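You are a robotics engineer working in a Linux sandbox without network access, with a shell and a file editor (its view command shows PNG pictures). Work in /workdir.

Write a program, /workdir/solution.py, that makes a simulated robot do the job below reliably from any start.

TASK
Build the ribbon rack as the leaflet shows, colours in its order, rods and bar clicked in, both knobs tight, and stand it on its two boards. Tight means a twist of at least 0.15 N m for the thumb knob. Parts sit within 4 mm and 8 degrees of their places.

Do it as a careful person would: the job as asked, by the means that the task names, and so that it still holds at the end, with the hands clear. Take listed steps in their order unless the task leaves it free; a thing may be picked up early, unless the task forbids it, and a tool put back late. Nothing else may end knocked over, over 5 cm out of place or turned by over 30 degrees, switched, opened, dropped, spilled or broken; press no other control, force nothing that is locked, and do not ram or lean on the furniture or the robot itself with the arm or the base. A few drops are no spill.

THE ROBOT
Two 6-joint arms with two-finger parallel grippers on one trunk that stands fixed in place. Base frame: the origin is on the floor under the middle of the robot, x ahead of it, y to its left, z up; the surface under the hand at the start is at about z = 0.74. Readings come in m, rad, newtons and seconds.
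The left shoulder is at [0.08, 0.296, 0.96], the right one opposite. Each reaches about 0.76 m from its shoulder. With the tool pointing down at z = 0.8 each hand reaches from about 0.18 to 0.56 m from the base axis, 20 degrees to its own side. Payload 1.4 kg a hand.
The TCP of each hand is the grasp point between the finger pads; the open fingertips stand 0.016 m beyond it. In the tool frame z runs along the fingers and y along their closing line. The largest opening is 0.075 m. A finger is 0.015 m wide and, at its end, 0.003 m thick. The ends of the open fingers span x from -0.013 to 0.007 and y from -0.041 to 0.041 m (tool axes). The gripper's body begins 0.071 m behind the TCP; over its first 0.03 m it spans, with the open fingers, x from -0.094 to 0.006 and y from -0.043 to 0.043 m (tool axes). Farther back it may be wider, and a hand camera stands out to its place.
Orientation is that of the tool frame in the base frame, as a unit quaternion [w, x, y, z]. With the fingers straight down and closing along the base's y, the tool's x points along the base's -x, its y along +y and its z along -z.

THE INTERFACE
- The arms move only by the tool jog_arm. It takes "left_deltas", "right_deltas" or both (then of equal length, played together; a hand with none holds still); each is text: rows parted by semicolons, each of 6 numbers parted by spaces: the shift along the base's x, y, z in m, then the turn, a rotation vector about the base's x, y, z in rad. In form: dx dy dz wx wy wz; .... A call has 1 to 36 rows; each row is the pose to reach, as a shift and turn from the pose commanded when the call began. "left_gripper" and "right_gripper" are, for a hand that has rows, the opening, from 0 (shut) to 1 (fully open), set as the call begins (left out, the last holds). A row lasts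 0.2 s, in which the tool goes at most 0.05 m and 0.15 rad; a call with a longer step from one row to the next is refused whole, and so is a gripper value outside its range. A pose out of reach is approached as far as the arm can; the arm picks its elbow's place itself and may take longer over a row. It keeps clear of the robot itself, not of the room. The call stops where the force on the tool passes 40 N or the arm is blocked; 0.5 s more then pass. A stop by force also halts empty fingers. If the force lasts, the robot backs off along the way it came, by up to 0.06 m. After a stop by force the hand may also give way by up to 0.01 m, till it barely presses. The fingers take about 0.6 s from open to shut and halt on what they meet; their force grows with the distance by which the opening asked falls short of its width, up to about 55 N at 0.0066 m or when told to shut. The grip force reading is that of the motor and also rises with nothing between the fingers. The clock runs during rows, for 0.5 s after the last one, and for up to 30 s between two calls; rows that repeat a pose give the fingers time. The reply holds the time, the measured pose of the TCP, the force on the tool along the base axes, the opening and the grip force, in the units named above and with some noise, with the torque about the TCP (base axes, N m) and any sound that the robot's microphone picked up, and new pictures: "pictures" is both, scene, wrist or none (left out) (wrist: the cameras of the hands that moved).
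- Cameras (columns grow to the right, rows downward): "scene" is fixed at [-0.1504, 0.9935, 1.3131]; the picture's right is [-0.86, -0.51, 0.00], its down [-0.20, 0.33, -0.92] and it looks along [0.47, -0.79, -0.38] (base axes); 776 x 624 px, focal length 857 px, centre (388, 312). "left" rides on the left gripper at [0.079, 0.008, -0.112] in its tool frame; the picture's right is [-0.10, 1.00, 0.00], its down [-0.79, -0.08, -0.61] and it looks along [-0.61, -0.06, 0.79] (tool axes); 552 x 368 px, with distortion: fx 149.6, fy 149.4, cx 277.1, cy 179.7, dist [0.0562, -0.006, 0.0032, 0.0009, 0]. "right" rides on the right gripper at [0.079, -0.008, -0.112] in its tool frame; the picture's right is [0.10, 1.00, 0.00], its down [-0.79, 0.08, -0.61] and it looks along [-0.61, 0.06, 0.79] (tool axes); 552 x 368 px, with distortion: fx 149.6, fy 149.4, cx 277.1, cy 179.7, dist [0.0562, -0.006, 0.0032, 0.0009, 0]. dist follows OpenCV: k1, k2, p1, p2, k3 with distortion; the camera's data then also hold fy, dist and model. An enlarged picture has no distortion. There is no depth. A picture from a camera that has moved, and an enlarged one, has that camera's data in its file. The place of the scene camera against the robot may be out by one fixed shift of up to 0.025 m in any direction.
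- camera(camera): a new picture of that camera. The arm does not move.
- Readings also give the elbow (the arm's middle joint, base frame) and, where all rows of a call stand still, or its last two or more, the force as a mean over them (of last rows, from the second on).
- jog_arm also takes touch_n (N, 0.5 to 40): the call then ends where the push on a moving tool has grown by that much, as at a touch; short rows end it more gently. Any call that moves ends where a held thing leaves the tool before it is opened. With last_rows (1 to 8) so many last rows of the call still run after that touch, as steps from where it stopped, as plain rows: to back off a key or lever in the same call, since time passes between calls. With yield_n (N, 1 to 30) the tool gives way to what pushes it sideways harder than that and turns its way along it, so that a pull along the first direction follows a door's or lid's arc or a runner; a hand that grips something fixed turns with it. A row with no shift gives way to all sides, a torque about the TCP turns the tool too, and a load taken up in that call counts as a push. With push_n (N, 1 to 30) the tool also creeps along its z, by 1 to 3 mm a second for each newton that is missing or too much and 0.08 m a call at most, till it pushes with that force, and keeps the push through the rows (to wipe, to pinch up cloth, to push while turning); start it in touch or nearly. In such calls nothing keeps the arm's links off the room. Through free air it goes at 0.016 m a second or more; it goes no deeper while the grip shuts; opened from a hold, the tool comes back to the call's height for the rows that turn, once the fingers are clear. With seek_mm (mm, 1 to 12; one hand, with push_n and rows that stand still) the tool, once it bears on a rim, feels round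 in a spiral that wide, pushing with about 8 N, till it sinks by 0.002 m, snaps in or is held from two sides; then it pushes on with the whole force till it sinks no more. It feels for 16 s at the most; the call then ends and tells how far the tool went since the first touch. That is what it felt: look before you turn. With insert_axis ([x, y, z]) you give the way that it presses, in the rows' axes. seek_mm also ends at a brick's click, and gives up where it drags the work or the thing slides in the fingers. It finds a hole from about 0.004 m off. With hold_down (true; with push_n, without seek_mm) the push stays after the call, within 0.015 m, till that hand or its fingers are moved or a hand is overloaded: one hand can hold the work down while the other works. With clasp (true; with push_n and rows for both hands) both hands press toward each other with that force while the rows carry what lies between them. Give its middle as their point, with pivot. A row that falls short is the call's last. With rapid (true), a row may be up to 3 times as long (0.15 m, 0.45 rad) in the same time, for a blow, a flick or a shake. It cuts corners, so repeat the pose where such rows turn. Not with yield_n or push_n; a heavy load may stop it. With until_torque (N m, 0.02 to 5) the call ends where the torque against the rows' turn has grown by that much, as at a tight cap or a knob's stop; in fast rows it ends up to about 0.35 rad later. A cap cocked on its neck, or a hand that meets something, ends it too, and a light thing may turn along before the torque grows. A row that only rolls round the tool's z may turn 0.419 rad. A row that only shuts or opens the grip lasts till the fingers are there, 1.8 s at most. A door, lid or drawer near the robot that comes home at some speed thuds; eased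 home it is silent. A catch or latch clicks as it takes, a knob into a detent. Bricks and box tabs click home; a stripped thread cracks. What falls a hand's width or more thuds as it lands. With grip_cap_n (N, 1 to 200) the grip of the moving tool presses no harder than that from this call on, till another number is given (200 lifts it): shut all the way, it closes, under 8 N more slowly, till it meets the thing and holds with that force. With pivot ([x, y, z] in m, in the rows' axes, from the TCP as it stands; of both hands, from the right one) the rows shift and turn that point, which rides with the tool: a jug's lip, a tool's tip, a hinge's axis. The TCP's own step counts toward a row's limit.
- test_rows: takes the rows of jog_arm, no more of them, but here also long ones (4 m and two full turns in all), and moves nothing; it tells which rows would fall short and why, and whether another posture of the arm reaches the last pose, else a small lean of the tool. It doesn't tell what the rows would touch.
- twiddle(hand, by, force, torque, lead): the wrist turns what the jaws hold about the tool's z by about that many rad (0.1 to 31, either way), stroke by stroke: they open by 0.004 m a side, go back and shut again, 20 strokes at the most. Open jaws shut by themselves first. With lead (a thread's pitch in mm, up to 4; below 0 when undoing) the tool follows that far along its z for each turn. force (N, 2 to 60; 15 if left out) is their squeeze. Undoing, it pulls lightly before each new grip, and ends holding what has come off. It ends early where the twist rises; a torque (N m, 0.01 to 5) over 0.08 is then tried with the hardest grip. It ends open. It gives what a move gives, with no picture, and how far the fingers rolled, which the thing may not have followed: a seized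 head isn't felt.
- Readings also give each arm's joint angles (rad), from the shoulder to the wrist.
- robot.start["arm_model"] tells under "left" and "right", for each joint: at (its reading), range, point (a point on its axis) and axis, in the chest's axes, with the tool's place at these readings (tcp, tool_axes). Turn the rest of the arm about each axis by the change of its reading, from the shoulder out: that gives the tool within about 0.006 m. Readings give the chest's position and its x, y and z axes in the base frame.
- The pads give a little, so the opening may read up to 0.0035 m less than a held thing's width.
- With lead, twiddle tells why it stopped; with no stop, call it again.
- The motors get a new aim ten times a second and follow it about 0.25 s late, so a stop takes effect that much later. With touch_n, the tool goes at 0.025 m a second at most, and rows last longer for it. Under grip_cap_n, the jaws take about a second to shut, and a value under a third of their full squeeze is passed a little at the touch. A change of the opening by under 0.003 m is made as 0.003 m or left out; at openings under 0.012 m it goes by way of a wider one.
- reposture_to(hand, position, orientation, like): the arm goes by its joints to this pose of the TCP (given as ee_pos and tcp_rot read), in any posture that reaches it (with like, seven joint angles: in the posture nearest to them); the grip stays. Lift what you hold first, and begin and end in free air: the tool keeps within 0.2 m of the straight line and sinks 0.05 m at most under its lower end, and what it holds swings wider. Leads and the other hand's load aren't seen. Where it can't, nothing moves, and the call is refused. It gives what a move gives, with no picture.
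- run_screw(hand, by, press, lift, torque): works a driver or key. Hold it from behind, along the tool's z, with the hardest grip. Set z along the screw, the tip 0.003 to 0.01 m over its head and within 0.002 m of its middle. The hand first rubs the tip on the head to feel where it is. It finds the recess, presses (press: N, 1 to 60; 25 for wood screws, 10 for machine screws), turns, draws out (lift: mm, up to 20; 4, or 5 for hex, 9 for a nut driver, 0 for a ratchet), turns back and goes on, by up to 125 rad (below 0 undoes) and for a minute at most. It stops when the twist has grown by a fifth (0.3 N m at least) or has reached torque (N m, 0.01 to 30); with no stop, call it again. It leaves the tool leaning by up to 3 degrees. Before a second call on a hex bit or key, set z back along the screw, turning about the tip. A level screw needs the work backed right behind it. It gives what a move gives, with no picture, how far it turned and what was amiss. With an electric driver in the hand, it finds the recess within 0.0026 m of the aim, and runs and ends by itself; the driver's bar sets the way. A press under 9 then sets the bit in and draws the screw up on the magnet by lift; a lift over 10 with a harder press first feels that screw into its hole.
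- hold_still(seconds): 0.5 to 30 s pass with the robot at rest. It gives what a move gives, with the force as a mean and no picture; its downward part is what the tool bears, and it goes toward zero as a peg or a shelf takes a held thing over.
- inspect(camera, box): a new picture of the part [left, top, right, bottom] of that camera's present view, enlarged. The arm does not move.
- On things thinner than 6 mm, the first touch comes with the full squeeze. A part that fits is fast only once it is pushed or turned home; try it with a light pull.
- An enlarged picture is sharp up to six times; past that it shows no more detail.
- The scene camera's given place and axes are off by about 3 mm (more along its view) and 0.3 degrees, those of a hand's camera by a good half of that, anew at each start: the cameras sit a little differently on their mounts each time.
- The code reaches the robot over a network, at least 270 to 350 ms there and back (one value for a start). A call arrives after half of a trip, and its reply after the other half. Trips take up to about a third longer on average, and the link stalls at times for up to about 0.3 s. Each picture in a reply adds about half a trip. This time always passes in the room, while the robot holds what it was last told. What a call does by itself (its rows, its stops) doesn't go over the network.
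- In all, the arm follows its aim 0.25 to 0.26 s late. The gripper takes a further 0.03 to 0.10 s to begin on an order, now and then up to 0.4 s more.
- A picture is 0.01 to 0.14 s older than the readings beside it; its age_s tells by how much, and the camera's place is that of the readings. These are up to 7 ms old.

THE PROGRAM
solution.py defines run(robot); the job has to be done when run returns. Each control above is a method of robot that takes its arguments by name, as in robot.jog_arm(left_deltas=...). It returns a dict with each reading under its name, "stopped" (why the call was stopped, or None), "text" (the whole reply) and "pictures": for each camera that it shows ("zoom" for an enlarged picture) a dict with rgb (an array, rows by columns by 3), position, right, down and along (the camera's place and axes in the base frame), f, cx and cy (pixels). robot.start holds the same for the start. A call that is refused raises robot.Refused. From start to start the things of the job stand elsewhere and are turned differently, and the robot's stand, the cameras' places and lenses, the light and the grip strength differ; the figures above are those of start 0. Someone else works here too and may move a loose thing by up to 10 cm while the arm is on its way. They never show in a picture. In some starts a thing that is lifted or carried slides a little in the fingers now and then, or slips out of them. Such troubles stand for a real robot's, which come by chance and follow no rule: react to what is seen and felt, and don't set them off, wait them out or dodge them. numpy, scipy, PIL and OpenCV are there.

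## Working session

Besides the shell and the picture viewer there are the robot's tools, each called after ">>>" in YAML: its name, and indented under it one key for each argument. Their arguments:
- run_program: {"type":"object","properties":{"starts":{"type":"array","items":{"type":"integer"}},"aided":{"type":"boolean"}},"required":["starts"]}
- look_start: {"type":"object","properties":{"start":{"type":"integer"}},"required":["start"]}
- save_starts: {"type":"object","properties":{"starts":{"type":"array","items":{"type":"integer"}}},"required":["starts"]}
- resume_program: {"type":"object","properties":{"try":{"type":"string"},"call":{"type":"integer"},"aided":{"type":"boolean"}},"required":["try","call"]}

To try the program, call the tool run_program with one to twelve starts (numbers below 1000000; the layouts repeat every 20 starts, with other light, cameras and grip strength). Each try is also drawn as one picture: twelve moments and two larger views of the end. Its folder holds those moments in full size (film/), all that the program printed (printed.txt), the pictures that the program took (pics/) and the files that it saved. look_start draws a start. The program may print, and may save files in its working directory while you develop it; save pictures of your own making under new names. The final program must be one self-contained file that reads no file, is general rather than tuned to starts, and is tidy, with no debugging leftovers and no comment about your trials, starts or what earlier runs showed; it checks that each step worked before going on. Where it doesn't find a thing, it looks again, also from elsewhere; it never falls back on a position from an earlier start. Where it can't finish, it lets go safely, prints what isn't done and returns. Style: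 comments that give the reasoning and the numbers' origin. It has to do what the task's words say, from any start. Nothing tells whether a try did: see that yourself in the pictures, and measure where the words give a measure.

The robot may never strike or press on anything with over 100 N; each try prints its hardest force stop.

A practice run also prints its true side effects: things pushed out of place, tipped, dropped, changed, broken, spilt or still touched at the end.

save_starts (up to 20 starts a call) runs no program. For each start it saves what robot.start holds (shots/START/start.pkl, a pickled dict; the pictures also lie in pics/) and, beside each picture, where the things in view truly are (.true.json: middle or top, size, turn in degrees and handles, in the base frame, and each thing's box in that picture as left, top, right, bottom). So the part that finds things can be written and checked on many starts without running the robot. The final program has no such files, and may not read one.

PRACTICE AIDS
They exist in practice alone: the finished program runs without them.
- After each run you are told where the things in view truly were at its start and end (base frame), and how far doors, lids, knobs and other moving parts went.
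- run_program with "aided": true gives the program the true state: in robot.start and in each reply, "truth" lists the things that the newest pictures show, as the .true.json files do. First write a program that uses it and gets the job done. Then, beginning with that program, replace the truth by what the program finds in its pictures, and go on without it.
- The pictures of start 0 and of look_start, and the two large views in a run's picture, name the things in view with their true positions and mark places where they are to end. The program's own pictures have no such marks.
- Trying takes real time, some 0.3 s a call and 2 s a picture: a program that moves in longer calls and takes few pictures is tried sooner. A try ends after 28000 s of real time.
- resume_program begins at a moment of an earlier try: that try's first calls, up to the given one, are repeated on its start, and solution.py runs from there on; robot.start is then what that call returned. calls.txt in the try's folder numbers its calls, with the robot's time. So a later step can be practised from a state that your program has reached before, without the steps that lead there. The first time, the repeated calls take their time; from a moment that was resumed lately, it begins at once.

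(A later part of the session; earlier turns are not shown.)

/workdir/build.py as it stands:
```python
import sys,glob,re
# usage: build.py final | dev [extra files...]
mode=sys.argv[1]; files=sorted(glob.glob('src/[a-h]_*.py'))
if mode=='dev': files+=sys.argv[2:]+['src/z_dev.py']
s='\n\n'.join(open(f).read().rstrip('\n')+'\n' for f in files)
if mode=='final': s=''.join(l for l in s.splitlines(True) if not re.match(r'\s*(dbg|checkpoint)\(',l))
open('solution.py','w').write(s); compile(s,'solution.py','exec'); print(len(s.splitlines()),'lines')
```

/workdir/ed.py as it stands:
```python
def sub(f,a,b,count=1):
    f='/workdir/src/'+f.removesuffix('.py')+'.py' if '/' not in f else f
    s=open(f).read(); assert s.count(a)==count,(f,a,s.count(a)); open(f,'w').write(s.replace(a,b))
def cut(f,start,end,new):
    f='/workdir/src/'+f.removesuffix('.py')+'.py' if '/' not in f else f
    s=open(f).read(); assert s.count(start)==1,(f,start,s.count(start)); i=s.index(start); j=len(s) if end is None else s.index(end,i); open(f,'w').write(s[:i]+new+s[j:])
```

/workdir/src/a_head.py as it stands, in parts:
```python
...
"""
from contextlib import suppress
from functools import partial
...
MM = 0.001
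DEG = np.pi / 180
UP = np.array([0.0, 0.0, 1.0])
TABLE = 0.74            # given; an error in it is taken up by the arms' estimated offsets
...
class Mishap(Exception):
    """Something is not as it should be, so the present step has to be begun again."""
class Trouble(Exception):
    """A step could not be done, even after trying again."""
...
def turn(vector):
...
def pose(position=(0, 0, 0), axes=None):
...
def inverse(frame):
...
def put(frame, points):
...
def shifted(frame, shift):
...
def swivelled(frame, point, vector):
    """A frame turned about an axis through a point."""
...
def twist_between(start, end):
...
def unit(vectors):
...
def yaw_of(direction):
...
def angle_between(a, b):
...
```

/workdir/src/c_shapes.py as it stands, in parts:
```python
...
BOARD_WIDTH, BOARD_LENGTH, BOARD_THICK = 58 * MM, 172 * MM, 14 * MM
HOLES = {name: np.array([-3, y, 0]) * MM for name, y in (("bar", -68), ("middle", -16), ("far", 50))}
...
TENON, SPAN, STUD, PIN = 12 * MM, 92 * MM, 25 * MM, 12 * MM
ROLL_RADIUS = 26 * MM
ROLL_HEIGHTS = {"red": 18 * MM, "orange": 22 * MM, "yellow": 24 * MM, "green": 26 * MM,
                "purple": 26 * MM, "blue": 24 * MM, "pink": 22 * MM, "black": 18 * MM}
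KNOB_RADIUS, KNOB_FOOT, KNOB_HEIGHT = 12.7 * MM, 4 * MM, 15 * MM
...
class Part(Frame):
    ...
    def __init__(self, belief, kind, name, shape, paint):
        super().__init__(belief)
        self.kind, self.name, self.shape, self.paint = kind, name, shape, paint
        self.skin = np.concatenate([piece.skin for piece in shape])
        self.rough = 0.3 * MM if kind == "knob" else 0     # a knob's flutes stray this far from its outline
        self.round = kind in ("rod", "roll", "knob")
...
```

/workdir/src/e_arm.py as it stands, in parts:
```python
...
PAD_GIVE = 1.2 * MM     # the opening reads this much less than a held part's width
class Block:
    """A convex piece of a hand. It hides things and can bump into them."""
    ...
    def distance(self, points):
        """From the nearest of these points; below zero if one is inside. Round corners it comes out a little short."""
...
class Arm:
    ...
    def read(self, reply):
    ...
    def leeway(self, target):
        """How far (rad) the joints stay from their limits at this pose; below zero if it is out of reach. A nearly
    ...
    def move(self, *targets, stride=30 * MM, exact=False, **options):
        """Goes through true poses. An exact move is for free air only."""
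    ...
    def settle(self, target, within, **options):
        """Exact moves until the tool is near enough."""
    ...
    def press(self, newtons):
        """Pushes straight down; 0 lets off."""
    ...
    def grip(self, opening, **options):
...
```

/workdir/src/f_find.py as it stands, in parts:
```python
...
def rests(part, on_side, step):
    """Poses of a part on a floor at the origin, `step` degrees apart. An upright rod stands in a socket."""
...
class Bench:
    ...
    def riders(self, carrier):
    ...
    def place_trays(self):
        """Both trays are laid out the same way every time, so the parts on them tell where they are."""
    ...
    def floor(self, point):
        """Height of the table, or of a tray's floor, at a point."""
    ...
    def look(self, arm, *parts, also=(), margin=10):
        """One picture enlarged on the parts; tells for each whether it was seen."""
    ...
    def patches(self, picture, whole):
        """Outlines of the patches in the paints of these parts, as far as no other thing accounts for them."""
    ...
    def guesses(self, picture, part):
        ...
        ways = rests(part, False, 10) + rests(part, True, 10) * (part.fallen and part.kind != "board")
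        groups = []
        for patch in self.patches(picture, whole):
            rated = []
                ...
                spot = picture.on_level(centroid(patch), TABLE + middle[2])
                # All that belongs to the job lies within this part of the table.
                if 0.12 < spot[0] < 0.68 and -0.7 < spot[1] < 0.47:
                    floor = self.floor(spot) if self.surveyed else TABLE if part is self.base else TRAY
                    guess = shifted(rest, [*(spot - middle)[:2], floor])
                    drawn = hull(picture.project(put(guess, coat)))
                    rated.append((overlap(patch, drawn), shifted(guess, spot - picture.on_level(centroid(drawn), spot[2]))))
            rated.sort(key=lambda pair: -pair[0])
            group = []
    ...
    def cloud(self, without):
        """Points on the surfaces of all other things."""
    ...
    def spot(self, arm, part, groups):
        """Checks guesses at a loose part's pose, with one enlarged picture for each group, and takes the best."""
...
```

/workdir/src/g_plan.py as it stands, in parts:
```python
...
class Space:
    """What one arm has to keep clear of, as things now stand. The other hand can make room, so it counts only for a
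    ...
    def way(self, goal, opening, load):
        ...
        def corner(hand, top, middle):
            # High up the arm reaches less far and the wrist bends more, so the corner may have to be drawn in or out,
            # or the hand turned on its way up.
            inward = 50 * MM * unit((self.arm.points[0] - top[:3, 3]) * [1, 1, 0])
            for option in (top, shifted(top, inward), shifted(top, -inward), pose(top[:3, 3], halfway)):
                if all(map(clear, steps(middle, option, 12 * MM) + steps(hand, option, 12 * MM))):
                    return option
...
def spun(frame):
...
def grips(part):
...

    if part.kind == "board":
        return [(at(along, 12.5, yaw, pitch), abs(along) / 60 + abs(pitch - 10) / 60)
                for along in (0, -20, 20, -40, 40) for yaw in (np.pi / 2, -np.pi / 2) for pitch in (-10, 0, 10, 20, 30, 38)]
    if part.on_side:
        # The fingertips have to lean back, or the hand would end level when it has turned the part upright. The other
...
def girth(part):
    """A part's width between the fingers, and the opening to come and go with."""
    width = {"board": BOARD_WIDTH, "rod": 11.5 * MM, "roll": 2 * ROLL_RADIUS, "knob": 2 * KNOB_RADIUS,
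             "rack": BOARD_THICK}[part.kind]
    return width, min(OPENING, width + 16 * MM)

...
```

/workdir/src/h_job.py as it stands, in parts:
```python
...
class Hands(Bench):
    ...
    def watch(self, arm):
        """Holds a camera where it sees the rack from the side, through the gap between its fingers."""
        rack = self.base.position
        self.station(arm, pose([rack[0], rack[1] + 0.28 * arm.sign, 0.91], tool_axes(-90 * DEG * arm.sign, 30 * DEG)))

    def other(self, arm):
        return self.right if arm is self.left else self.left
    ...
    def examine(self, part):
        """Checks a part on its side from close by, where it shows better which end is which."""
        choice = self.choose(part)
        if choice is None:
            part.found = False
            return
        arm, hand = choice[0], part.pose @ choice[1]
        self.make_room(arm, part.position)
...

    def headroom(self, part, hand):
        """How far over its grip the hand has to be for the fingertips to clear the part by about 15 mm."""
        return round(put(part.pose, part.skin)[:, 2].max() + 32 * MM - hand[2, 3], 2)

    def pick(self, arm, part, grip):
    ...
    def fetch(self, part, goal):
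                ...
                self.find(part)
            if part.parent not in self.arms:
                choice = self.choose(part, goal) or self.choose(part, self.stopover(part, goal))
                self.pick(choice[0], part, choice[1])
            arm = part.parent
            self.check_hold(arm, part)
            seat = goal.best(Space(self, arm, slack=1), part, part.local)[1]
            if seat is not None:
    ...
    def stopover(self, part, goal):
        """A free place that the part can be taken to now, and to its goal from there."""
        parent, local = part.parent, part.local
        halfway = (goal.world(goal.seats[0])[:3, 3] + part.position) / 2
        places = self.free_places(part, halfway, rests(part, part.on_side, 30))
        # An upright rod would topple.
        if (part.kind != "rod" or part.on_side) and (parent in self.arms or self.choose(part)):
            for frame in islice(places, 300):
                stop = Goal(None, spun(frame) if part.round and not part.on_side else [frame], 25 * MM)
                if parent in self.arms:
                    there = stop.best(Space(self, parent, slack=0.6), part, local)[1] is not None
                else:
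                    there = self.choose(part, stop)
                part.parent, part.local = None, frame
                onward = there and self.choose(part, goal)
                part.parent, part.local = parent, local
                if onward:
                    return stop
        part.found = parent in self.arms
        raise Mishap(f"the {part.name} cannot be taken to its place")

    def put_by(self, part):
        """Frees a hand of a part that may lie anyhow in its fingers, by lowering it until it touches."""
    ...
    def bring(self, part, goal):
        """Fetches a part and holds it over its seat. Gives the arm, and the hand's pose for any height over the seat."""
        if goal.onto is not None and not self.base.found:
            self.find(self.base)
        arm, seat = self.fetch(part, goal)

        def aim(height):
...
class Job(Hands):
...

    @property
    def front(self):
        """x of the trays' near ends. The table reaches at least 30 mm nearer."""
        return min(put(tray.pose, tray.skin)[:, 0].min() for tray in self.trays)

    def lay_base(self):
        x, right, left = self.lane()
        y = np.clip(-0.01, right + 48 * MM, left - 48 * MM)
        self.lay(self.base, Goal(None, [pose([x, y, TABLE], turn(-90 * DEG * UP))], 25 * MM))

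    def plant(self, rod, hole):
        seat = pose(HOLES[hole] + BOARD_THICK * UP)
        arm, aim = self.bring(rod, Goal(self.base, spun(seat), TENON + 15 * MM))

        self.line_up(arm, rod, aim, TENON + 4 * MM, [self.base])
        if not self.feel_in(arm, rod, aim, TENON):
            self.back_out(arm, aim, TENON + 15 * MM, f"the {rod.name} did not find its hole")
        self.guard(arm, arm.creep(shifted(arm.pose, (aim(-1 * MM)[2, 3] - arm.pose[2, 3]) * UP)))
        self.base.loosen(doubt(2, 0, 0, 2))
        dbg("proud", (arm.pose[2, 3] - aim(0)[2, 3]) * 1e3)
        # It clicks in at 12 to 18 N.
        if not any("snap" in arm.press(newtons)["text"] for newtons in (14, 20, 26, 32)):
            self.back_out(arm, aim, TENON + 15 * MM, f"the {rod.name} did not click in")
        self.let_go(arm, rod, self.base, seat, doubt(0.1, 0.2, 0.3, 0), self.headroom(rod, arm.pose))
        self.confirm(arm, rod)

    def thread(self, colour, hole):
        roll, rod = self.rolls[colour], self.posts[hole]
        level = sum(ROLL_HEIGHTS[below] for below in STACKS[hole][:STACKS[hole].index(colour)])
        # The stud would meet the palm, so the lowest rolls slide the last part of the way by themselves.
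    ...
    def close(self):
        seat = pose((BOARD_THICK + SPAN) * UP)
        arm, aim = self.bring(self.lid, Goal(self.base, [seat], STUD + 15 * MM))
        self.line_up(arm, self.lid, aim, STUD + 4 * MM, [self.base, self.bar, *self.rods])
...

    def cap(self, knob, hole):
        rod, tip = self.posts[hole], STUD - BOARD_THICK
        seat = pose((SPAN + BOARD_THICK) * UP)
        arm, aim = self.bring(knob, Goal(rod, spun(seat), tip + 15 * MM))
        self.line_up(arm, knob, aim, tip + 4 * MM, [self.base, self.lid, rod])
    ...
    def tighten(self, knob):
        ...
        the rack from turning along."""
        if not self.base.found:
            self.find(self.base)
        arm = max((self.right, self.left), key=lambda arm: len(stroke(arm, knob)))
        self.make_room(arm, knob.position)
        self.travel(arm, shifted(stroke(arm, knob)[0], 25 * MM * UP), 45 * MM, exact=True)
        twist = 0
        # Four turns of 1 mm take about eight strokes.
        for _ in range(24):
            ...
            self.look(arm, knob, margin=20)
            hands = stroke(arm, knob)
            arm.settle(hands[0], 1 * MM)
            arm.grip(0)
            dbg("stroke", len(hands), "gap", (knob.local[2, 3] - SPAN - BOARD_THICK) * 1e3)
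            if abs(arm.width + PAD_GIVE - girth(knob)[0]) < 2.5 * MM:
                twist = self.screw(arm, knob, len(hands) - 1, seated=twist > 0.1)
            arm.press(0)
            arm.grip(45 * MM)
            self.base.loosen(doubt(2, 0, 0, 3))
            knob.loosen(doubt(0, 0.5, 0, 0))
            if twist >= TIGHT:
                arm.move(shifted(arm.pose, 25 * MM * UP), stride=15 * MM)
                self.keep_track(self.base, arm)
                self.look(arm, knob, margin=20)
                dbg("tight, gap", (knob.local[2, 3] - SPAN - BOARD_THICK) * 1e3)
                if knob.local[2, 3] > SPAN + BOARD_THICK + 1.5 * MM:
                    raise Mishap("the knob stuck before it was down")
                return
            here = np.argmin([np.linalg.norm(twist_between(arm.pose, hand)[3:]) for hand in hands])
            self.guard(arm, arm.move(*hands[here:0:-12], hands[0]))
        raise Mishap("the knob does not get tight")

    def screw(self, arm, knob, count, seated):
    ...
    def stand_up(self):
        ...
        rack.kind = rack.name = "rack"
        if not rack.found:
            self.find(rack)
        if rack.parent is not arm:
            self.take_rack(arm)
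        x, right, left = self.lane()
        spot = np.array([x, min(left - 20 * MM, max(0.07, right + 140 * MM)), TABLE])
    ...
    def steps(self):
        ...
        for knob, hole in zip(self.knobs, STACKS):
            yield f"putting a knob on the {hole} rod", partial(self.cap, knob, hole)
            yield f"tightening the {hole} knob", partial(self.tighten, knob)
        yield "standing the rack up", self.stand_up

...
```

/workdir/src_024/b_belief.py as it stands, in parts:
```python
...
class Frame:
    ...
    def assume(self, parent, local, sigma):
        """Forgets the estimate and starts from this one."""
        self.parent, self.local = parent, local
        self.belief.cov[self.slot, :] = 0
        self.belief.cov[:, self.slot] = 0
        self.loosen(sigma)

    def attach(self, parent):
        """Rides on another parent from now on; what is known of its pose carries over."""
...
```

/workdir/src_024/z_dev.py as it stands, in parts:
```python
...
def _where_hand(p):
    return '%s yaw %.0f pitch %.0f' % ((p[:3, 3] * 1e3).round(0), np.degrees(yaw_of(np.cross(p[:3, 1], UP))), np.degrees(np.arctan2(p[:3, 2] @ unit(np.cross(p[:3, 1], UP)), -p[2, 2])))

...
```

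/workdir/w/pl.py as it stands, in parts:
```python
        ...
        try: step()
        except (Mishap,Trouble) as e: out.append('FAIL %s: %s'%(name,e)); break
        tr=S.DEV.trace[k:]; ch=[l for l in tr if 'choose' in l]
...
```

```bash
cd /workdir && cp -r src src_028 && cat > w/e2.py <<'EOF'
import sys; sys.path.insert(0,'/workdir')
from ed import *
sub('c_shapes','''        self.kind, self.name, self.shape, self.paint = kind, name, shape, paint
''','''        self.kind, self.name, self.shape, self.paint = kind, name, shape, paint
        self.handle = kind      # what the fingers take it by; for the teal board that changes as the rack grows
''')
cut('g_plan','''    if part.kind == "board":
        return [(at(along''','''    if part.on_side:''','''    if part.handle in ("board", "lid"):
        under = pose((part.handle == "lid") * (BOARD_THICK + SPAN) * UP)
        return [(under @ at(along, 12.5, yaw, pitch), abs(along) / 60 + abs(pitch - 10) / 60)
                for along in (0, -20, 20, -40, 40) for yaw in (np.pi / 2, -np.pi / 2) for pitch in (-10, 0, 10, 20, 30, 38)]
    if part.handle == "stud":
        # The jaws close along the rack, which keeps it level. The closing board leaves them only the stud's tip.
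        under = pose(HOLES["middle"] + (BOARD_THICK + SPAN) * UP)
        return [(under @ at(0, height, yaw, pitch), height / 20 + abs(pitch - 10) / 60)
                for height in (12.5, 25.5) for yaw in (0, np.pi) for pitch in (0, 10, 20)]
''')
sub('g_plan','''    width = {"board": BOARD_WIDTH, "rod": 11.5 * MM, "roll": 2 * ROLL_RADIUS, "knob": 2 * KNOB_RADIUS,
             "rack": BOARD_THICK}[part.kind]
''','''    width = {"board": BOARD_WIDTH, "rod": 11.5 * MM, "roll": 2 * ROLL_RADIUS, "knob": 2 * KNOB_RADIUS,
             "stud": 6 * MM, "lid": BOARD_WIDTH, "edge": BOARD_THICK}[part.handle]
''')
sub('h_job','''        choice = self.choose(part)
        if choice is None:
            part.found = False
            return
''','''        choice = self.get_at(part)
        if choice is None:
            part.found = False
            return
''')
sub('h_job','''    def headroom(self, part, hand):
        """How far over its grip the hand has to be for the fingertips to clear the part by about 15 mm."""
        return round(put(part.pose, part.skin)[:, 2].max() + 32 * MM - hand[2, 3], 2)
''','''    def get_at(self, part):
        """Any arm and grip for a part, or None. If the part lies too near the rack, the rack is moved aside."""
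        rack, choice = self.base, self.choose(part)
        if choice or part is rack or not rack.found:
            return choice
        here = rack.local
        for frame in islice(self.free_places(rack, rack.position, [pose(axes=here[:3, :3])]), 40):
            rack.local = frame
            helps = self.choose(part)
            rack.local, aside = here, Goal(None, [frame], 25 * MM)
            if helps and self.choose(rack, aside):
                self.lay(rack, aside)
                return self.choose(part)
        return None

    def headroom(self, part, hand):
        """How far over its grip the hand has to be for the fingertips to clear the part by about 15 mm."""
        top = max(put(each.pose, each.skin)[:, 2].max() for each in [part] + self.riders(part))
        return round(top + 32 * MM - hand[2, 3], 2)
''')
sub('h_job','''            if part.parent not in self.arms:
                choice = self.choose(part, goal) or self.choose(part, self.stopover(part, goal))
''','''            if part.parent not in self.arms:
                if not self.get_at(part):
                    part.found = False
                    raise Mishap(f"there is no room for the hand at the {part.name}")
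                choice = self.choose(part, goal) or self.choose(part, self.stopover(part, goal))
''')
sub('h_job','''        if (part.kind != "rod" or part.on_side) and (parent in self.arms or self.choose(part)):
''','''        if part.kind != "rod" or part.on_side:
''')
sub('h_job','''        if goal.onto is not None and not self.base.found:
            self.find(self.base)
        arm, seat = self.fetch(part, goal)
''','''        arm, seat = self.fetch(part, goal)
''')
cut('h_job','''    def lay_base(self):''','''    def plant(''','''    @property
    def site(self):
        """Where the rack is built."""
        x, right, left = self.lane()
        return pose([x, np.clip(-0.01, right + 48 * MM, left - 48 * MM), TABLE], turn(-90 * DEG * UP))

    def lay_base(self):
        self.lay(self.base, Goal(None, [self.site], 25 * MM))

    def ready_rack(self, insist=False):
        """Sees to it that the rack is on the table. If it has been moved off its site it is put back, though not in
        the middle of a step, as it may be aside for a reason."""
        if self.base.parent in self.arms:
            self.put_by(self.base)
        if not self.base.found:
            self.find(self.base)
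        off = twist_between(self.base.pose, self.site)
        if (insist or self.attempt == 0) and 1 < max(np.linalg.norm(off[:2]) / (22 * MM), abs(off[5]) / (12 * DEG)):
            if not self.base.on_side:
                self.lay_base()

''')
sub('h_job','''        seat = pose(HOLES[hole] + BOARD_THICK * UP)
        arm, aim = self.bring(rod, Goal(self.base, spun(seat), TENON + 15 * MM))

''','''        self.ready_rack()
        seat = pose(HOLES[hole] + BOARD_THICK * UP)
        arm, aim = self.bring(rod, Goal(self.base, spun(seat), TENON + 15 * MM))
''')
sub('h_job','''        self.confirm(arm, rod)
''','''        self.confirm(arm, rod)
        if hole == "middle":
            self.base.handle = "stud"
''')
sub('h_job','''        roll, rod = self.rolls[colour], self.posts[hole]
''','''        self.ready_rack()
        roll, rod = self.rolls[colour], self.posts[hole]
''')
sub('h_job','''        seat = pose((BOARD_THICK + SPAN) * UP)
        arm, aim = self.bring(self.lid''','''        self.ready_rack()
        seat = pose((BOARD_THICK + SPAN) * UP)
        arm, aim = self.bring(self.lid''')
sub('h_job','''    def cap(self, knob, hole):
        rod, tip = self.posts[hole], STUD - BOARD_THICK
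        seat = pose((SPAN + BOARD_THICK) * UP)
''','''    def fasten(self, knob, hole):
        self.ready_rack()
        if knob.parent is not self.posts[hole]:
            self.cap(knob, self.posts[hole])
        self.tighten(knob)
        self.base.handle = "lid"

    def cap(self, knob, rod):
        seat, tip = pose((SPAN + BOARD_THICK) * UP), STUD - BOARD_THICK
''')
sub('h_job','''        if not self.base.found:
            self.find(self.base)
        arm = max((self.right, self.left), key=lambda arm: len(stroke(arm, knob)))
''','''        arm = max((self.right, self.left), key=lambda arm: len(stroke(arm, knob)))
        if not stroke(arm, knob):
            self.ready_rack(insist=True)
            raise Mishap("the knob was out of reach")
''')
sub('h_job','''            hands = stroke(arm, knob)
            arm.settle(hands[0], 1 * MM)
            arm.grip(0)
            dbg("stroke", len(hands), "gap", (knob.local[2, 3] - SPAN - BOARD_THICK) * 1e3)
            if abs(arm.width + PAD_GIVE - girth(knob)[0]) < 2.5 * MM:
                twist = self.screw(arm, knob, len(hands) - 1, seated=twist > 0.1)
            arm.press(0)
''','''            hands = stroke(arm, knob)
            if not hands:
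                break
            arm.settle(hands[0], 1 * MM)
            arm.grip(0)
            dbg("stroke", len(hands), "gap", (knob.local[2, 3] - SPAN - BOARD_THICK) * 1e3)
            gripped = abs(arm.width + PAD_GIVE - girth(knob)[0]) < 2.5 * MM
            if gripped:
                twist = self.screw(arm, knob, len(hands) - 1, seated=twist > 0.1)
            arm.press(0)
''')
sub('h_job','''            if twist >= TIGHT:
                arm.move(shifted(arm.pose, 25 * MM * UP), stride=15 * MM)
                self.keep_track(self.base, arm)
                self.look(arm, knob, margin=20)
                dbg("tight, gap", (knob.local[2, 3] - SPAN - BOARD_THICK) * 1e3)
                if knob.local[2, 3] > SPAN + BOARD_THICK + 1.5 * MM:
                    raise Mishap("the knob stuck before it was down")
                return
            here = np.argmin([np.linalg.norm(twist_between(arm.pose, hand)[3:]) for hand in hands])
            self.guard(arm, arm.move(*hands[here:0:-12], hands[0]))
        raise Mishap("the knob does not get tight")
''','''            if twist >= TIGHT or not gripped:
                break
            here = np.argmin([np.linalg.norm(twist_between(arm.pose, hand)[3:]) for hand in hands])
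            self.guard(arm, arm.move(*hands[here:0:-12], hands[0]))
        arm.move(shifted(arm.pose, 25 * MM * UP), stride=15 * MM)
        self.confirm(arm, knob)
        dbg("tight, gap", (knob.local[2, 3] - SPAN - BOARD_THICK) * 1e3)
        if twist < TIGHT or knob.local[2, 3] > SPAN + BOARD_THICK + 1.5 * MM:
            raise Mishap("the knob is not down and tight")
''')
sub('h_job','''        rack = self.base

        def hand(back):''','''        rack = self.base
        rack.handle = "edge"

        def hand(back):''')
sub('h_job','''        if not rack.found:
            self.find(rack)
        if rack.parent is not arm:
            self.take_rack(arm)
''','''        if rack.parent is not arm or rack.handle != "edge":
            rack.handle = "lid"
            self.ready_rack(insist=True)
            if angle_between(rack.pose[:3, 0], -UP) < 2 * DEG:
                return
            self.take_rack(arm)
''')
sub('h_job','''            yield f"putting a knob on the {hole} rod", partial(self.cap, knob, hole)
            yield f"tightening the {hole} knob", partial(self.tighten, knob)
''','''            yield f"screwing a knob onto the {hole} rod", partial(self.fasten, knob, hole)
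''')
sub('f_find','''                # All that belongs to the job lies within this part of the table.
                if 0.12 < spot[0] < 0.68 and -0.7 < spot[1] < 0.47:
''','''                if np.all((low < spot[:2]) & (spot[:2] < high)):
''')
sub('f_find','''        groups = []
        for patch in self.patches(picture, whole):''','''        # All that belongs to the job lies within this part of the table.
        low, high, groups = [0.12, -0.7], [0.68, 0.47], []
        if part is self.bar and self.surveyed:
            # Farther out, the edges of the leaflet and of the furniture would pass for bare metal.
            rolls, rods = (tray.position for tray in self.trays)
            low, high = [0.12, rods[1] - 0.2], [rods[0] + self.leaflet[0], rolls[1]]
        for patch in self.patches(picture, whole):''')
EOF
python w/e2.py && python build.py dev && cd w && (timeout 500 python pl.py q 0 3 5 & timeout 500 python pl.py q 1 8 18; wait)
```

```text
2045 lines
0 46s [320.  70.] l-10*2 r22*2 r32*2 r32*2 l18*2 l18*2 r28*2 l18*2 l18*2 l18*2 l18*2 l18*2 r10*2 r12*2 r0*2
1 63s [320.  15.] r-10*8 r22*2 r32*2 r32*2 l18*2 r18*2 l28*2 l18*2 l18*2 r18*2 l18*2 l8*2 r10*2 r12*2 r0*2
3 57s [320.  97.] r-10*8 r22*2 r32*2 r32*2 l18*2 l18*2 l18*2 l18*2 l18*2 l18*2 l28*2 l8*2 r0*2 r12*2 r12*2
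8 64s [320.  85.] l0*2 r22*2 r32*2 r32*2 l18*2 l18*2 r28*2 l18*2 l18*2 l8*2 l18*2 l8*2 r10*2 r12*2 r0*2
5 47s [320.  10.] r0*2 r22*2 r32*2 r32*2 r18*2 l18*2 l-18*2 l18*2 l18*2 l-18*2 l18*2 l28*2 r10*2 r12*2 r0*2
18 40s [320.  70.] l38*2 r22*2 r32*2 r32*2 l18*2 l18*2 l18*2 l18*2 l18*2 l18*2 l28*2 l18*2 r10*2 r12*2 r0*2
```

```bash
cd /workdir && cat > w/e2.py <<'EOF'
import sys; sys.path.insert(0,'/workdir')
from ed import *
sub('h_job','''        twist = 0
        # Four turns''','''        twist, gripped = 0, True
        # Four turns''')
sub('h_job','''        self.confirm(arm, knob)
        dbg("tight, gap"''','''        if not gripped:
            self.confirm(arm, knob)
        self.keep_track(self.base, arm)
        self.look(arm, knob, margin=20)
        dbg("tight, gap"''')
EOF
python w/e2.py && python build.py dev && cat > w/pl2.py <<'EOF'
# the lid (or a knob) lies near the rack when its turn comes; the rack may be turned before it is stood up
from mock import *
import time
for n in map(int,sys.argv[2:]):
    b=stand_in(n); t=time.time(); out=[]; rng=np.random.default_rng(n)
    steps_=list(b.steps()); b.place_trays(); b.base.local=b.site
    for hole,rod in {'bar':b.bar,**b.posts}.items(): rod.assume(b.base,pose(HOLES[hole]+BOARD_THICK*UP),np.zeros(6))
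    for hole,cs in STACKS.items():
        z=0
        for c in cs: b.rolls[c].assume(b.posts[hole],pose(z*UP),np.zeros(6)); z+=ROLL_HEIGHTS[c]
    b.base.handle='stud'
    for name,step in steps_[13:]:
        part=b.lid if 'closing' in name else b.knobs[0] if 'far' in name else b.knobs[1] if 'middle' in name else None
        if part is not None:
            shape=Block(part.skin[::3])
            while True:
                xy=b.base.position[:2]+[rng.uniform(-.08,.08),rng.uniform(-.11,-.04)]
                f=pose([*xy,b.floor(xy)],turn((-90+rng.normal()*15)*DEG*UP))
                if shape.distance(put(inverse(f),b.cloud([part])))>2*MM: break
            part.local=f; out.append('%s@%s'%(part.name[:4],((xy-b.base.position[:2])*1e3).round()))
        else: b.base.local=swivelled(b.base.local,b.base.position,rng.choice([-45,-11,11,45])*DEG*UP); out.append('yaw %.0f'%(yaw_of(b.base.pose[:3,0])/DEG))
        k=len(S.DEV.trace)
        try: b.persist(name,step)
        except (Mishap,Trouble) as e: out.append('FAIL %s: %s'%(name,e)); break
        tr=S.DEV.trace[k:]
        if sys.argv[1]=='v': print(name,*tr[:60],sep='\n   ')
        out.append('ok%d%s rack %s'%(b.attempt,'!' if any('LEEWAY' in l for l in tr) else '',(b.base.position[:2]*1e3).round()))
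    print(n,'%.0fs'%(time.time()-t),*out,flush=True)
EOF
cd w && (timeout 550 python pl2.py q 0 2 3 5 6 9 & timeout 550 python pl2.py q 1 4 7 8 11 18; wait)
```

```text
2048 lines
While screwing a knob onto the far rod: there is no clear way for the arm.
While screwing a knob onto the far rod: there is no clear way for the arm.
While screwing a knob onto the far rod: there is no clear way for the arm.
While screwing a knob onto the middle rod: there is no clear way for the arm.
While screwing a knob onto the middle rod: there is no clear way for the arm.
While screwing a knob onto the middle rod: there is no clear way for the arm.
While screwing a knob onto the middle rod: there is no clear way for the arm.
While screwing a knob onto the middle rod: there is no clear way for the arm.
While screwing a knob onto the middle rod: there is no clear way for the arm.
While screwing a knob onto the middle rod: there is no clear way for the arm.
While screwing a knob onto the middle rod: there is no clear way for the arm.
1 23s clos@[ 72. -88.] ok0 rack [320. -13.] knob@[ 52. -81.] ok3 rack [320. -13.] knob@[-76. -57.] FAIL screwing a knob onto the middle rod: screwing a knob onto the middle rod failed again and again
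While putting on the closing board: there is no clear way for the arm.
While putting on the closing board: there is no clear way for the arm.
While putting on the closing board: there is no clear way for the arm.Traceback (most recent call last):
  File "/workdir/w/pl2.py", line 23, in <module>
    try: b.persist(name,step)
         ~~~~~~~~~^^^^^^^^^^^
  File "/workdir/solution.py", line 1927, in persist
    return step()
  File "/workdir/solution.py", line 1762, in close
    arm, aim = self.bring(self.lid, Goal(self.base, [seat], STUD + 15 * MM))
               ~~~~~~~~~~^^^^^^^^^^^^^^^^^^^^^^^^^^^^^^^^^^^^^^^^^^^^^^^^^^^
  File "/workdir/solution.py", line 1612, in bring
    arm, seat = self.fetch(part, goal)
                ~~~~~~~~~~^^^^^^^^^^^^
  File "/workdir/solution.py", line 1538, in fetch
    self.find(part)
    ~~~~~~~~~^^^^^^
  File "/workdir/solution.py", line 1420, in find
    self.spot(arm, part, self.guesses(self.overlook(arm, x, y), part))
                                      ~~~~~~~~~~~~~^^^^^^^^^^^
  File "/workdir/solution.py", line 1392, in overlook
    return arm.picture()
           ~~~~~~~~~~~^^
  File "/workdir/solution.py", line 943, in picture
    data = self.robot.camera(camera=self.side)["pictures"][self.side]
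           ^^^^^^^^^^^^^^^^^
AttributeError: 'R' object has no attribute 'camera'
```

```bash
cd /workdir/w && python - <<'EOF'
s=open('pl2.py').read()
s=s.replace("    b.base.handle='stud'\n","""    b.base.handle='stud'
    def find(part): part.found=True
    b.find=find
    _way=Space.way
    def way(s,goal,opening,load):
        try: return _way(s,goal,opening,load)
        except Mishap:
            S.dbg('NOWAY',s.arm.side,S._where_hand(s.arm.pose),'->',S._where_hand(goal),'load',load is not None,'room',np.array(s.room(s.arm.pose,opening))*1e3,np.array(s.room(goal,opening))*1e3, *([s.gap(load,s.arm.pose)*1e3,s.gap(load,goal)*1e3] if load else []),'lee',s.arm.leeway(goal)); raise
    if n==int(sys.argv[2]): Space.way=way
""").replace("        except (Mishap,Trouble) as e: out.append('FAIL %s: %s'%(name,e)); break\n","        except (Mishap,Trouble) as e: out.append('FAIL %s: %s'%(name,e)); print(*[l for l in S.DEV.trace[k:] if 'NOWAY' in l][:3],sep='\\n'); break\n").replace("        if sys.argv[1]=='v'","        for l in [l for l in tr if 'NOWAY' in l][:2]: print(l)\n        if sys.argv[1]=='v'")
open('pl2.py','w').write(s)
EOF
(timeout 550 python pl2.py q 0 2 3  2>&1 | grep -v ^While & timeout 550 python pl2.py q 1 4 7 2>&1 | grep -v ^While; wait)
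```

```text
[0] NOWAY right [358. -13. 909.] yaw -0 pitch 0 -> [373. -94. 782.] yaw -40 pitch -15 load False room [ 27.13 139.5 ] [14.54  8.21] lee 0.6706206991714001
[0] NOWAY right [358. -13. 909.] yaw -0 pitch 0 -> [373. -94. 782.] yaw -40 pitch -15 load False room [ 27.13 139.5 ] [14.54  8.21] lee 0.6706206991714001
[0] NOWAY left [244. -70. 787.] yaw -82 pitch -15 -> [304. -10. 908.] yaw -150 pitch -15 load True room [20.1   1.66] [17.24 76.47] 17.306150696331507 19.00000039215572 lee 0.4242570794944607
[0] NOWAY left [244. -70. 787.] yaw -82 pitch -15 -> [304. -10. 908.] yaw -150 pitch -15 load True room [20.1   1.66] [17.24 76.47] 17.306150696331507 19.00000039215572 lee 0.4242570794944607
[0] NOWAY left [244. -70. 787.] yaw -82 pitch -15 -> [304. -10. 908.] yaw -150 pitch -15 load True room [20.1   1.66] [17.24 76.47] 17.306150696331507 19.00000039215572 lee 0.4242570794944607
1 27s clos@[ 72. -88.] ok0 rack [320. -13.] knob@[ 52. -81.] ok3 rack [320. -13.] knob@[-76. -57.] FAIL screwing a knob onto the middle rod: screwing a knob onto the middle rod failed again and again
Traceback (most recent call last):
  File "/workdir/w/pl2.py", line 31, in <module>
    try: b.persist(name,step)
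         ~~~~~~~~~^^^^^^^^^^^
  File "/workdir/solution.py", line 1927, in persist
    return step()
  File "/workdir/solution.py", line 1762, in close
    arm, aim = self.bring(self.lid, Goal(self.base, [seat], STUD + 15 * MM))
               ~~~~~~~~~~^^^^^^^^^^^^^^^^^^^^^^^^^^^^^^^^^^^^^^^^^^^^^^^^^^^
  File "/workdir/solution.py", line 1612, in bring
    arm, seat = self.fetch(part, goal)
                ~~~~~~~~~~^^^^^^^^^^^^
  File "/workdir/solution.py", line 1544, in fetch
    self.pick(choice[0], part, choice[1])
    ~~~~~~~~~^^^^^^^^^^^^^^^^^^^^^^^^^^^^
  File "/workdir/solution.py", line 1513, in pick
    self.travel(arm, shifted(part.pose @ grip, rise * UP), girth(part)[1], exact=True)
    ~~~~~~~~~~~^^^^^^^^^^^^^^^^^^^^^^^^^^^^^^^^^^^^^^^^^^^^^^^^^^^^^^^^^^^^^^^^^^^^^^^
  File "/workdir/solution.py", line 1356, in travel
    corners = Space(self, arm, moving=True).way(goal, max(arm.width, opening or 0), load)
  File "/workdir/w/pl2.py", line 16, in way
    try: return _way(s,goal,opening,load)
                ~~~~^^^^^^^^^^^^^^^^^^^^^
  File "/workdir/w/pl2.py", line 16, in way
    try: return _way(s,goal,opening,load)
                ~~~~^^^^^^^^^^^^^^^^^^^^^
  File "/workdir/w/pl2.py", line 16, in way
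    try: return _way(s,goal,opening,load)
                ~~~~^^^^^^^^^^^^^^^^^^^^^
RecursionError: maximum recursion depth exceeded
```

```bash
cd /workdir && cat > w/e2.py <<'EOF'
import sys; sys.path.insert(0,'/workdir')
from ed import *
sub('g_plan','''            # High up the arm reaches less far and the wrist bends more, so the corner may have to be drawn in or out,
            # or the hand turned on its way up.
            inward = 50 * MM * unit((self.arm.points[0] - top[:3, 3]) * [1, 1, 0])
            for option in (top, shifted(top, inward), shifted(top, -inward), pose(top[:3, 3], halfway)):
''','''            # High up the arm reaches less far and the wrist bends more, and a tall thing may stand close by. So the
            # corner may have to be drawn in, out or aside, or the hand turned on its way up.
            inward = 50 * MM * unit((self.arm.points[0] - top[:3, 3]) * [1, 1, 0])
            drawn = [shifted(top, turn(angle * DEG * UP) @ inward) for angle in (0, 180, 90, 270)]
            for option in (top, *drawn, pose(top[:3, 3], halfway)):
''')
s=open('/workdir/w/pl2.py').read()
s=s.replace("    _way=Space.way\n","").replace("import time\n","import time\n_way=Space.way\n")
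open('/workdir/w/pl2.py','w').write(s)
EOF
python w/e2.py && python build.py dev && cd w && (timeout 550 python pl2.py q 0 2 3 5 6 9 2>&1 | grep -v ^While & timeout 550 python pl2.py q 1 4 7 8 11 18 2>&1 | grep -v ^While; wait)
```

```text
2049 lines
[0] NOWAY left [244. -70. 787.] yaw -82 pitch -15 -> [304. -10. 908.] yaw -150 pitch -15 load True room [20.1   1.66] [17.24 76.47] 17.306150696331507 19.00000039215572 lee 0.4242570794944607
[0] NOWAY left [244. -70. 787.] yaw -82 pitch -15 -> [304. -10. 908.] yaw -150 pitch -15 load True room [20.1   1.66] [17.24 76.47] 17.306150696331507 19.00000039215572 lee 0.4242570794944607
[0] NOWAY left [244. -70. 787.] yaw -82 pitch -15 -> [304. -10. 908.] yaw -150 pitch -15 load True room [20.1   1.66] [17.24 76.47] 17.306150696331507 19.00000039215572 lee 0.4242570794944607
1 16s clos@[ 72. -88.] ok0 rack [320. -13.] knob@[ 52. -81.] ok0 rack [320. -13.] knob@[-76. -57.] FAIL screwing a knob onto the middle rod: screwing a knob onto the middle rod failed again and again
4 19s clos@[  43. -106.] ok0 rack [320. -10.] knob@[ 74. -94.] ok0 rack [320. -10.] knob@[ 54. -83.] ok0 rack [320. -10.] yaw -45 ok0 rack [320.  81.]

7 271s clos@[ 60. -64.] FAIL putting on the closing board: putting on the closing board failed again and again
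```

```bash
cd /workdir/w && python - <<'EOF'
s=open('pl2.py').read()
s=s.replace("""'lee',s.arm.leeway(goal)); raise""","""'lee',s.arm.leeway(goal))
            print(S.DEV.trace[-1])
            for nm,h in (('start',s.arm.pose),('goal',goal)):
                print(nm,*['%.0f/%.0f/%.0f/%.2f'%(*np.array(s.room(g,opening))*1e3,s.gap(load,g)*1e3 if load else 99,s.arm.leeway(g)) for g in [shifted(h,z*UP) for z in np.arange(0,.25,.02)]])
            raise Trouble('noway')""").replace("    if n==int(sys.argv[2]): Space.way=way","    Space.way=way").replace("; print(*[l for l in S.DEV.trace[k:] if 'NOWAY' in l][:3],sep='\\n')","")
open('pl2.py','w').write(s)
EOF
(timeout 300 python -u pl2.py q 0 2 3 5 6 9 > a.txt 2>&1 & timeout 300 python -u pl2.py q 1 7 8 11 18 > b.txt 2>&1; wait); cat a.txt b.txt
```

```text
[0] NOWAY left [244. -70. 787.] yaw -82 pitch -15 -> [304. -10. 908.] yaw -150 pitch -15 load True room [20.1   1.66] [17.24 76.47] 17.306150696331507 19.00000039215572 lee 0.4242570794944607
start 20/2/17/0.14 21/2/49/0.08 18/10/27/0.02 14/15/17/-0.06 10/35/15/-0.15 14/55/16/-0.31 33/75/29/-0.49 65/95/72/-0.66 71/115/72/-0.85 91/135/92/-1.04 111/155/112/-1.25 131/175/132/-1.47 151/195/152/-1.69
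goal 17/76/19/0.42 87/96/131/0.35 100/116/131/0.28 111/136/131/0.20 122/156/131/0.12 133/176/133/0.03 152/196/153/-0.06 172/216/173/-0.16 192/236/193/-0.27 212/256/213/-0.45 232/276/233/-0.80 252/296/253/-1.11 272/316/273/-1.43
1 15s clos@[ 72. -88.] ok0 rack [320. -13.] knob@[ 52. -81.] ok0 rack [320. -13.] knob@[-76. -57.] FAIL screwing a knob onto the middle rod: noway
While putting on the closing board: there is no room for the hand at the closing board.
While putting on the closing board: there is no room for the hand at the closing board.
While putting on the closing board: there is no room for the hand at the closing board.
While putting on the closing board: there is no room for the hand at the closing board.
While putting on the closing board: there is no room for the hand at the closing board.
While putting on the closing board: there is no room for the hand at the closing board.
While putting on the closing board: there is no room for the hand at the closing board.
While putting on the closing board: there is no room for the hand at the closing board.
7 282s clos@[ 60. -64.] FAIL putting on the closing board: putting on the closing board failed again and again
```

```bash
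cd /workdir/w && cat > t5.py <<'EOF'
from mock import *
import time
n=7
b=stand_in(n); b.place_trays(); b.base.local=b.site; rng=np.random.default_rng(n)
for hole,rod in {'bar':b.bar,**dict(zip(('middle','far'),b.rods))}.items(): rod.assume(b.base,pose(HOLES[hole]+BOARD_THICK*UP),np.zeros(6))
posts=dict(zip(('middle','far'),b.rods))
for hole,cs in STACKS.items():
    z=0
    for c in cs: b.rolls[c].assume(posts[hole],pose(z*UP),np.zeros(6)); z+=ROLL_HEIGHTS[c]
b.base.handle='stud'; part=b.lid; shape=Block(part.skin[::3])
while True:
    xy=b.base.position[:2]+[rng.uniform(-.08,.08),rng.uniform(-.11,-.04)]
    f=pose([*xy,b.floor(xy)],turn((-90+rng.normal()*15)*DEG*UP))
    if shape.distance(put(inverse(f),b.cloud([part])))>2*MM: break
part.local=f; print(S._where(part), shape.distance(put(inverse(f),b.cloud([part]+[b.base]+b.riders(b.base)))), b.lane(), [S._where(t) for t in b.trays])
t=time.time(); print(b.choose(b.base), time.time()-t)
here=b.base.local
for fr in islice(b.free_places(b.base,b.base.position,[pose(axes=here[:3,:3])]),12):
    b.base.local=fr; t=time.time(); c=b.choose(part); b.base.local=here; print((fr[:3,3]*1e3).round(), c is not None, time.time()-t)
for p in [b.base]+b.riders(b.base): p.found=False
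print(b.choose(part))
EOF
python t5.py
```

```text
[379.9 -73.6 740. ] yaw -91.5 tilt 0.0 0.003099667595716251 (0.32, np.float64(-0.10058198933819529), np.float64(0.13966100260988426)) ['[334.5 233.5 740. ] yaw 2.1 tilt 0.0', '[ 368.1 -196.9  740. ] yaw -2.6 tilt 0.0']
[<sol.Arm object at 0x7fd15577fb10>, array([[ 0.98, -0.  , -0.17,  0.  ],
       [-0.  , -1.  ,  0.  , -0.02],
       [-0.17,  0.  , -0.98,  0.13],
       [ 0.  ,  0.  ,  0.  ,  1.  ]])] 0.08771157264709473
[339.   0. 740.] False 0.4362218379974365
[314.   0. 740.] False 0.4097867012023926
[339.  25. 740.] False 0.43541789054870605
[314.  25. 740.] False 0.4781787395477295
[339.  50. 740.] False 0.562901496887207
[314.  50. 740.] False 0.5652821063995361
[339.  75. 740.] False 0.7756052017211914
[364.   0. 740.] False 0.48993873596191406
[289.   0. 740.] False 0.5252861976623535
[314.  75. 740.] False 0.4492924213409424
[364.  25. 740.] False 0.4912996292114258
[289.  25. 740.] False 0.3634200096130371
None
```

```bash
cd /workdir && cat > w/e2.py <<'EOF'
import sys; sys.path.insert(0,'/workdir')
from ed import *
sub('a_head','from contextlib import suppress','from contextlib import contextmanager, suppress')
sub('b_belief','''    def attach(self, parent):''','''    @contextmanager
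    def supposed(self, place):
        """For planning: as if it lay at this place on the table."""
        parent, local, self.parent, self.local = self.parent, self.local, None, place
        yield
        self.parent, self.local = parent, local

    def attach(self, parent):''')
cut('h_job','''        rack, choice = self.base, self.choose(part)''','''    def headroom(''','''        def helps(place):
            with rack.supposed(place):
                return self.choose(part)

        rack = self.base
        if not self.choose(part) and part is not rack and rack.found and helps(shifted(rack.pose, UP)):
            places = islice(self.free_places(rack, rack.position, [pose(axes=rack.pose[:3, :3])]), 40)
            for aside in (Goal(None, [place], 25 * MM) for place in places if helps(place)):
                if self.choose(rack, aside):
                    self.lay(rack, aside)
                    break
        return self.choose(part)

''')
cut('h_job','''        parent, local = part.parent, part.local
        halfway''','''    def put_by(''','''        halfway = (goal.world(goal.seats[0])[:3, 3] + part.position) / 2
        places = self.free_places(part, halfway, rests(part, part.on_side, 30))
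        # An upright rod would topple.
        if part.kind != "rod" or part.on_side:
            for place in islice(places, 300):
                stop = Goal(None, spun(place) if part.round and not part.on_side else [place], 25 * MM)
                if part.parent in self.arms:
                    there = stop.best(Space(self, part.parent, slack=0.6), part, part.local)[1] is not None
                else:
                    there = self.choose(part, stop)
                with part.supposed(place):
                    if there and self.choose(part, goal):
                        return stop
        part.found = part.parent in self.arms
        raise Mishap(f"the {part.name} cannot be taken to its place")

''')
sub('b_belief','''        yield
        self.parent, self.local = parent, local
''','''        yield
        self.parent, self.local = parent, local
''')
sub('h_job','''                if not self.get_at(part):
                    part.found = False
                    raise Mishap(f"there is no room for the hand at the {part.name}")
                choice = self.choose(part, goal) or self.choose(part, self.stopover(part, goal))
''','''                choice = self.choose(part, goal)
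                if not choice and not self.get_at(part):
                    part.found = False
                    raise Mishap(f"there is no room for the hand at the {part.name}")
                choice = choice or self.choose(part, goal) or self.choose(part, self.stopover(part, goal))
''')
s=open('/workdir/w/pl2.py').read()
s=s.replace("""            while True:
""","""            for k_ in range(1000):
""").replace("rng.uniform(-.11,-.04)]","rng.uniform(-.11,-.04)-k_*.0002]")
open('/workdir/w/pl2.py','w').write(s)
EOF
python w/e2.py && python build.py dev && cd w && (timeout 500 python -u pl2.py q 0 2 3 5 6 9 10 12 > a.txt 2>&1 & timeout 500 python -u pl2.py q 8 11 18 13 14 15 16 17 > b.txt 2>&1; wait); cat a.txt b.txt | uniq -c | cut -c1-330
```

```text
2054 lines
      2 While putting on the closing board: there is no room for the hand at the closing board.
      1 0 18s clos@[  70. -130.] ok2 rack [320. -10.] knob@[ 73. -60.] ok0 rack [320. -10.] knob@[ 45. -48.] ok0 rack [326.  25.] yaw -135 ok0 rack [320.  70.]
      1 2 30s clos@[ 25. -71.] ok0 rack [338.  25.] knob@[-11. -63.] ok0 rack [313.  25.] knob@[-17. -97.] ok0 rack [338.   0.] yaw -79 ok0 rack [320.  70.]
      1 3 7s clos@[ 73. -91.] ok0 rack [320.   5.] knob@[ 31. -90.] ok0 rack [320.   5.] knob@[ 76. -89.] ok0 rack [320.   5.] yaw -135 ok0 rack [320.  97.]
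      1 [0] NOWAY left [ 345. -125.  780.] yaw -150 pitch -10 -> [280. 440. 970.] yaw 0 pitch 12 load False room [6.69 6.01] [110.99 162.4 ] lee 0.41959054700020526
      1 start 7/6/99/0.32 25/11/99/0.28 35/29/99/0.23 42/44/99/0.17 42/47/99/0.07 74/58/99/-0.11 86/78/99/-0.36 96/98/99/-0.49 107/118/99/-0.64 121/138/99/-0.81 132/158/99/-1.00 142/178/99/-1.22 152/198/99/-1.45
      1 goal 111/162/99/0.42 114/182/99/0.34 134/202/99/0.26 154/222/99/0.18 174/242/99/0.10 194/262/99/0.02 214/281/99/-0.07 234/287/99/-0.16 254/293/99/-0.27 274/299/99/-0.39 294/305/99/-0.57 314/311/99/-0.99 334/317/99/-1.37
      1 5 20s clos@[ -34. -106.] FAIL putting on the closing board: noway
      1 6 34s clos@[ 59. -71.] ok0 rack [340.  50.] knob@[  4. -96.] ok0 rack [340.  25.] knob@[-30. -55.] ok0 rack [340.  50.] yaw -135 ok0 rack [320.  70.]
      1 9 9s clos@[ 47. -99.] ok0 rack [321.   0.] knob@[-44. -84.] ok0 rack [321.   0.] knob@[  45. -104.] ok0 rack [321.   0.] yaw -79 ok0 rack [320.  68.]
      1 [0] NOWAY right [328. -50. 905.] yaw -0 pitch 10 -> [401.  25. 782.] yaw 122 pitch -15 load False room [ 22.47 117.17] [10.77  0.78] lee 0.37752277910425547
      1 start 22/117/99/0.55 149/137/99/0.48 149/141/99/0.40 151/158/99/0.32 154/178/99/0.24 158/198/99/0.15 160/208/99/0.06 169/214/99/-0.03 189/220/99/-0.15 209/226/99/-0.30 229/232/99/-0.64 249/238/99/-0.96 269/244/99/-1.29
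      1 goal 11/1/99/0.38 11/1/99/0.32 11/14/99/0.26 12/30/99/0.20 10/50/99/0.13 10/105/99/0.04 22/107/99/-0.06 129/109/99/-0.27 134/111/99/-0.45 141/130/99/-0.65 147/141/99/-0.85 153/147/99/-1.07 159/153/99/-1.30
      1 10 35s clos@[-56. -74.] ok0 rack [332.  25.] knob@[ 30. -51.] ok0 rack [332. 125.] knob@[  69. -100.] FAIL screwing a knob onto the middle rod: noway
      1 12 19s clos@[-51. -86.] ok0 rack [320. -10.] knob@[  27. -102.] ok0 rack [320. -10.] knob@[  57. -110.] ok0 rack [320. -10.] yaw -101 ok0 rack [320.  46.]
      8 While putting on the closing board: there is no room for the hand at the closing board.
      1 8 13s clos@[  62. -102.] FAIL putting on the closing board: putting on the closing board failed again and again
      1 11 19s clos@[ -75. -100.] ok0 rack [330. 100.] knob@[ -69. -101.] ok0 rack [330. -75.] knob@[ 20. -84.] ok0 rack [320. -18.] yaw -101 ok0 rack [320.  10.]
      8 While putting on the closing board: the closing board cannot be taken to its place.
      1 18 392s clos@[-60. -89.] FAIL putting on the closing board: putting on the closing board failed again and again
      1 [0] NOWAY left [300.   6. 898.] yaw -90 pitch 10 -> [250. -54. 782.] yaw -79 pitch -15 load False room [15.83 91.33] [8.09 7.78] lee 0.22338183744078854
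      1 start 16/91/99/0.56 97/111/99/0.49 106/131/99/0.41 110/151/99/0.33 113/171/99/0.25 122/191/99/0.17 142/211/99/0.08 162/231/99/-0.02 182/251/99/-0.14 202/271/99/-0.31 222/290/99/-0.67 242/296/99/-0.99 262/302/99/-1.31
      1 goal 8/8/99/0.22 16/6/99/0.17 14/16/99/0.11 10/20/99/0.05 7/30/99/-0.03 8/50/99/-0.11 27/70/99/-0.21 61/90/99/-0.40 66/110/99/-0.59 86/130/99/-0.79 106/150/99/-1.00 126/170/99/-1.21 146/190/99/-1.44
      1 13 12s clos@[ 78. -91.] ok0 rack [316.  25.] knob@[-67. -79.] FAIL screwing a knob onto the far rod: noway
      1 14 47s clos@[  1. -95.] ok0 rack [334.   0.] knob@[ 75. -89.] ok0 rack [334.   0.] knob@[ 63. -71.] ok0 rack [334.  25.] yaw -101 ok0 rack [320.  70.]
      8 While putting on the closing board: there is no room for the hand at the closing board.
      1 15 15s clos@[ 36. -65.] FAIL putting on the closing board: putting on the closing board failed again and again
```

```bash
cd /workdir && cat w/x_resume.py; cat w/resume.txt; ls runs | tail -32 | tr '\n' ' '; ls runs/024_start5/*.pkl runs/024_start3/*.pkl | grep -E "clos|knob|stand"; ls runs/028_start30/*.pkl | tail -8; cat ev.sh tr.sh
```

```text
def run(robot):
    path, until = (open('/workdir/w/resume.txt').read().split() + [None])[:2]
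    job, label = restore('/workdir/runs/' + path, robot)
    go = False
    for name, step in job.steps():
        tag = name.replace(" ", "_")
        go = go or tag == label
        if go:
            checkpoint(job, tag)
            if until and until in tag: return
            job.persist(name, step)
    checkpoint(job, "end")
015_start14/ck174_putting_on_the_red_roll.pkl
018_start0 018_start4 018_start6 019_start4 020_start4 021_start4 022_start4 023_start18 023_start2 023_start5 023_start9 024_start1 024_start18 024_start3 024_start5 024_start7 024_start8 025_start1 025_start10 025_start11 025_start12 025_start13 025_start8 026_start15 026_start17 026_start19 027_start26 027_start35 027_start37 028_start30 028_start32 028_start36 runs/024_start3/ck369_putting_on_the_closing_board.pkl
runs/024_start3/ck421_putting_a_knob_on_the_far_rod.pkl
runs/024_start3/ck446_tightening_the_far_knob.pkl
runs/024_start3/ck539_putting_a_knob_on_the_middle_rod.pkl
runs/024_start3/ck580_tightening_the_middle_knob.pkl
runs/024_start3/ck658_standing_the_rack_up.pkl
runs/024_start5/ck365_putting_on_the_closing_board.pkl
runs/024_start5/ck393_putting_a_knob_on_the_far_rod.pkl
runs/024_start5/ck418_tightening_the_far_knob.pkl
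runs/024_start5/ck508_putting_a_knob_on_the_middle_rod.pkl
runs/024_start5/ck535_tightening_the_middle_knob.pkl
runs/024_start5/ck611_standing_the_rack_up.pkl
runs/028_start30/ck452_putting_on_the_black_roll.pkl
runs/028_start30/ck500_putting_on_the_green_roll.pkl
runs/028_start30/ck557_putting_on_the_closing_board.pkl
runs/028_start30/ck629_putting_a_knob_on_the_far_rod.pkl
runs/028_start30/ck673_tightening_the_far_knob.pkl
runs/028_start30/ck878_putting_a_knob_on_the_middle_rod.pkl
runs/028_start30/ck920_tightening_the_middle_knob.pkl
runs/028_start30/log.pkl
#!/bin/bash
# ev.sh run [from to] : events
awk -v a=${2:-0} -v b=${3:-99999} '{n=substr($1,2,length($1)-2)+0; if(n>=a && n<=b) print}' runs/$1/trace.txt | grep "DROP\|MISHAP\|=====\|choose\|] find\|TROUBLE" | cut -c1-120 | awk -F'choose' '{ if (NF>1) {c++; if (c<=2) print; last=$0} else {if (c>2) print "  ... " c " chooses, last " last; c=0; print}}'
#!/bin/bash
# tr.sh run from to : compact trace
awk -v a=$2 -v b=$3 '{n=substr($1,2,length($1)-2)+0; if(n>=a && n<=b) print}' runs/$1/trace.txt | grep -v '  took' | sed -E "s/ +/ /g; s/\{'(left|right)_gripper': /{g /; s/jog_ //" | cut -c1-${4:-150}
```

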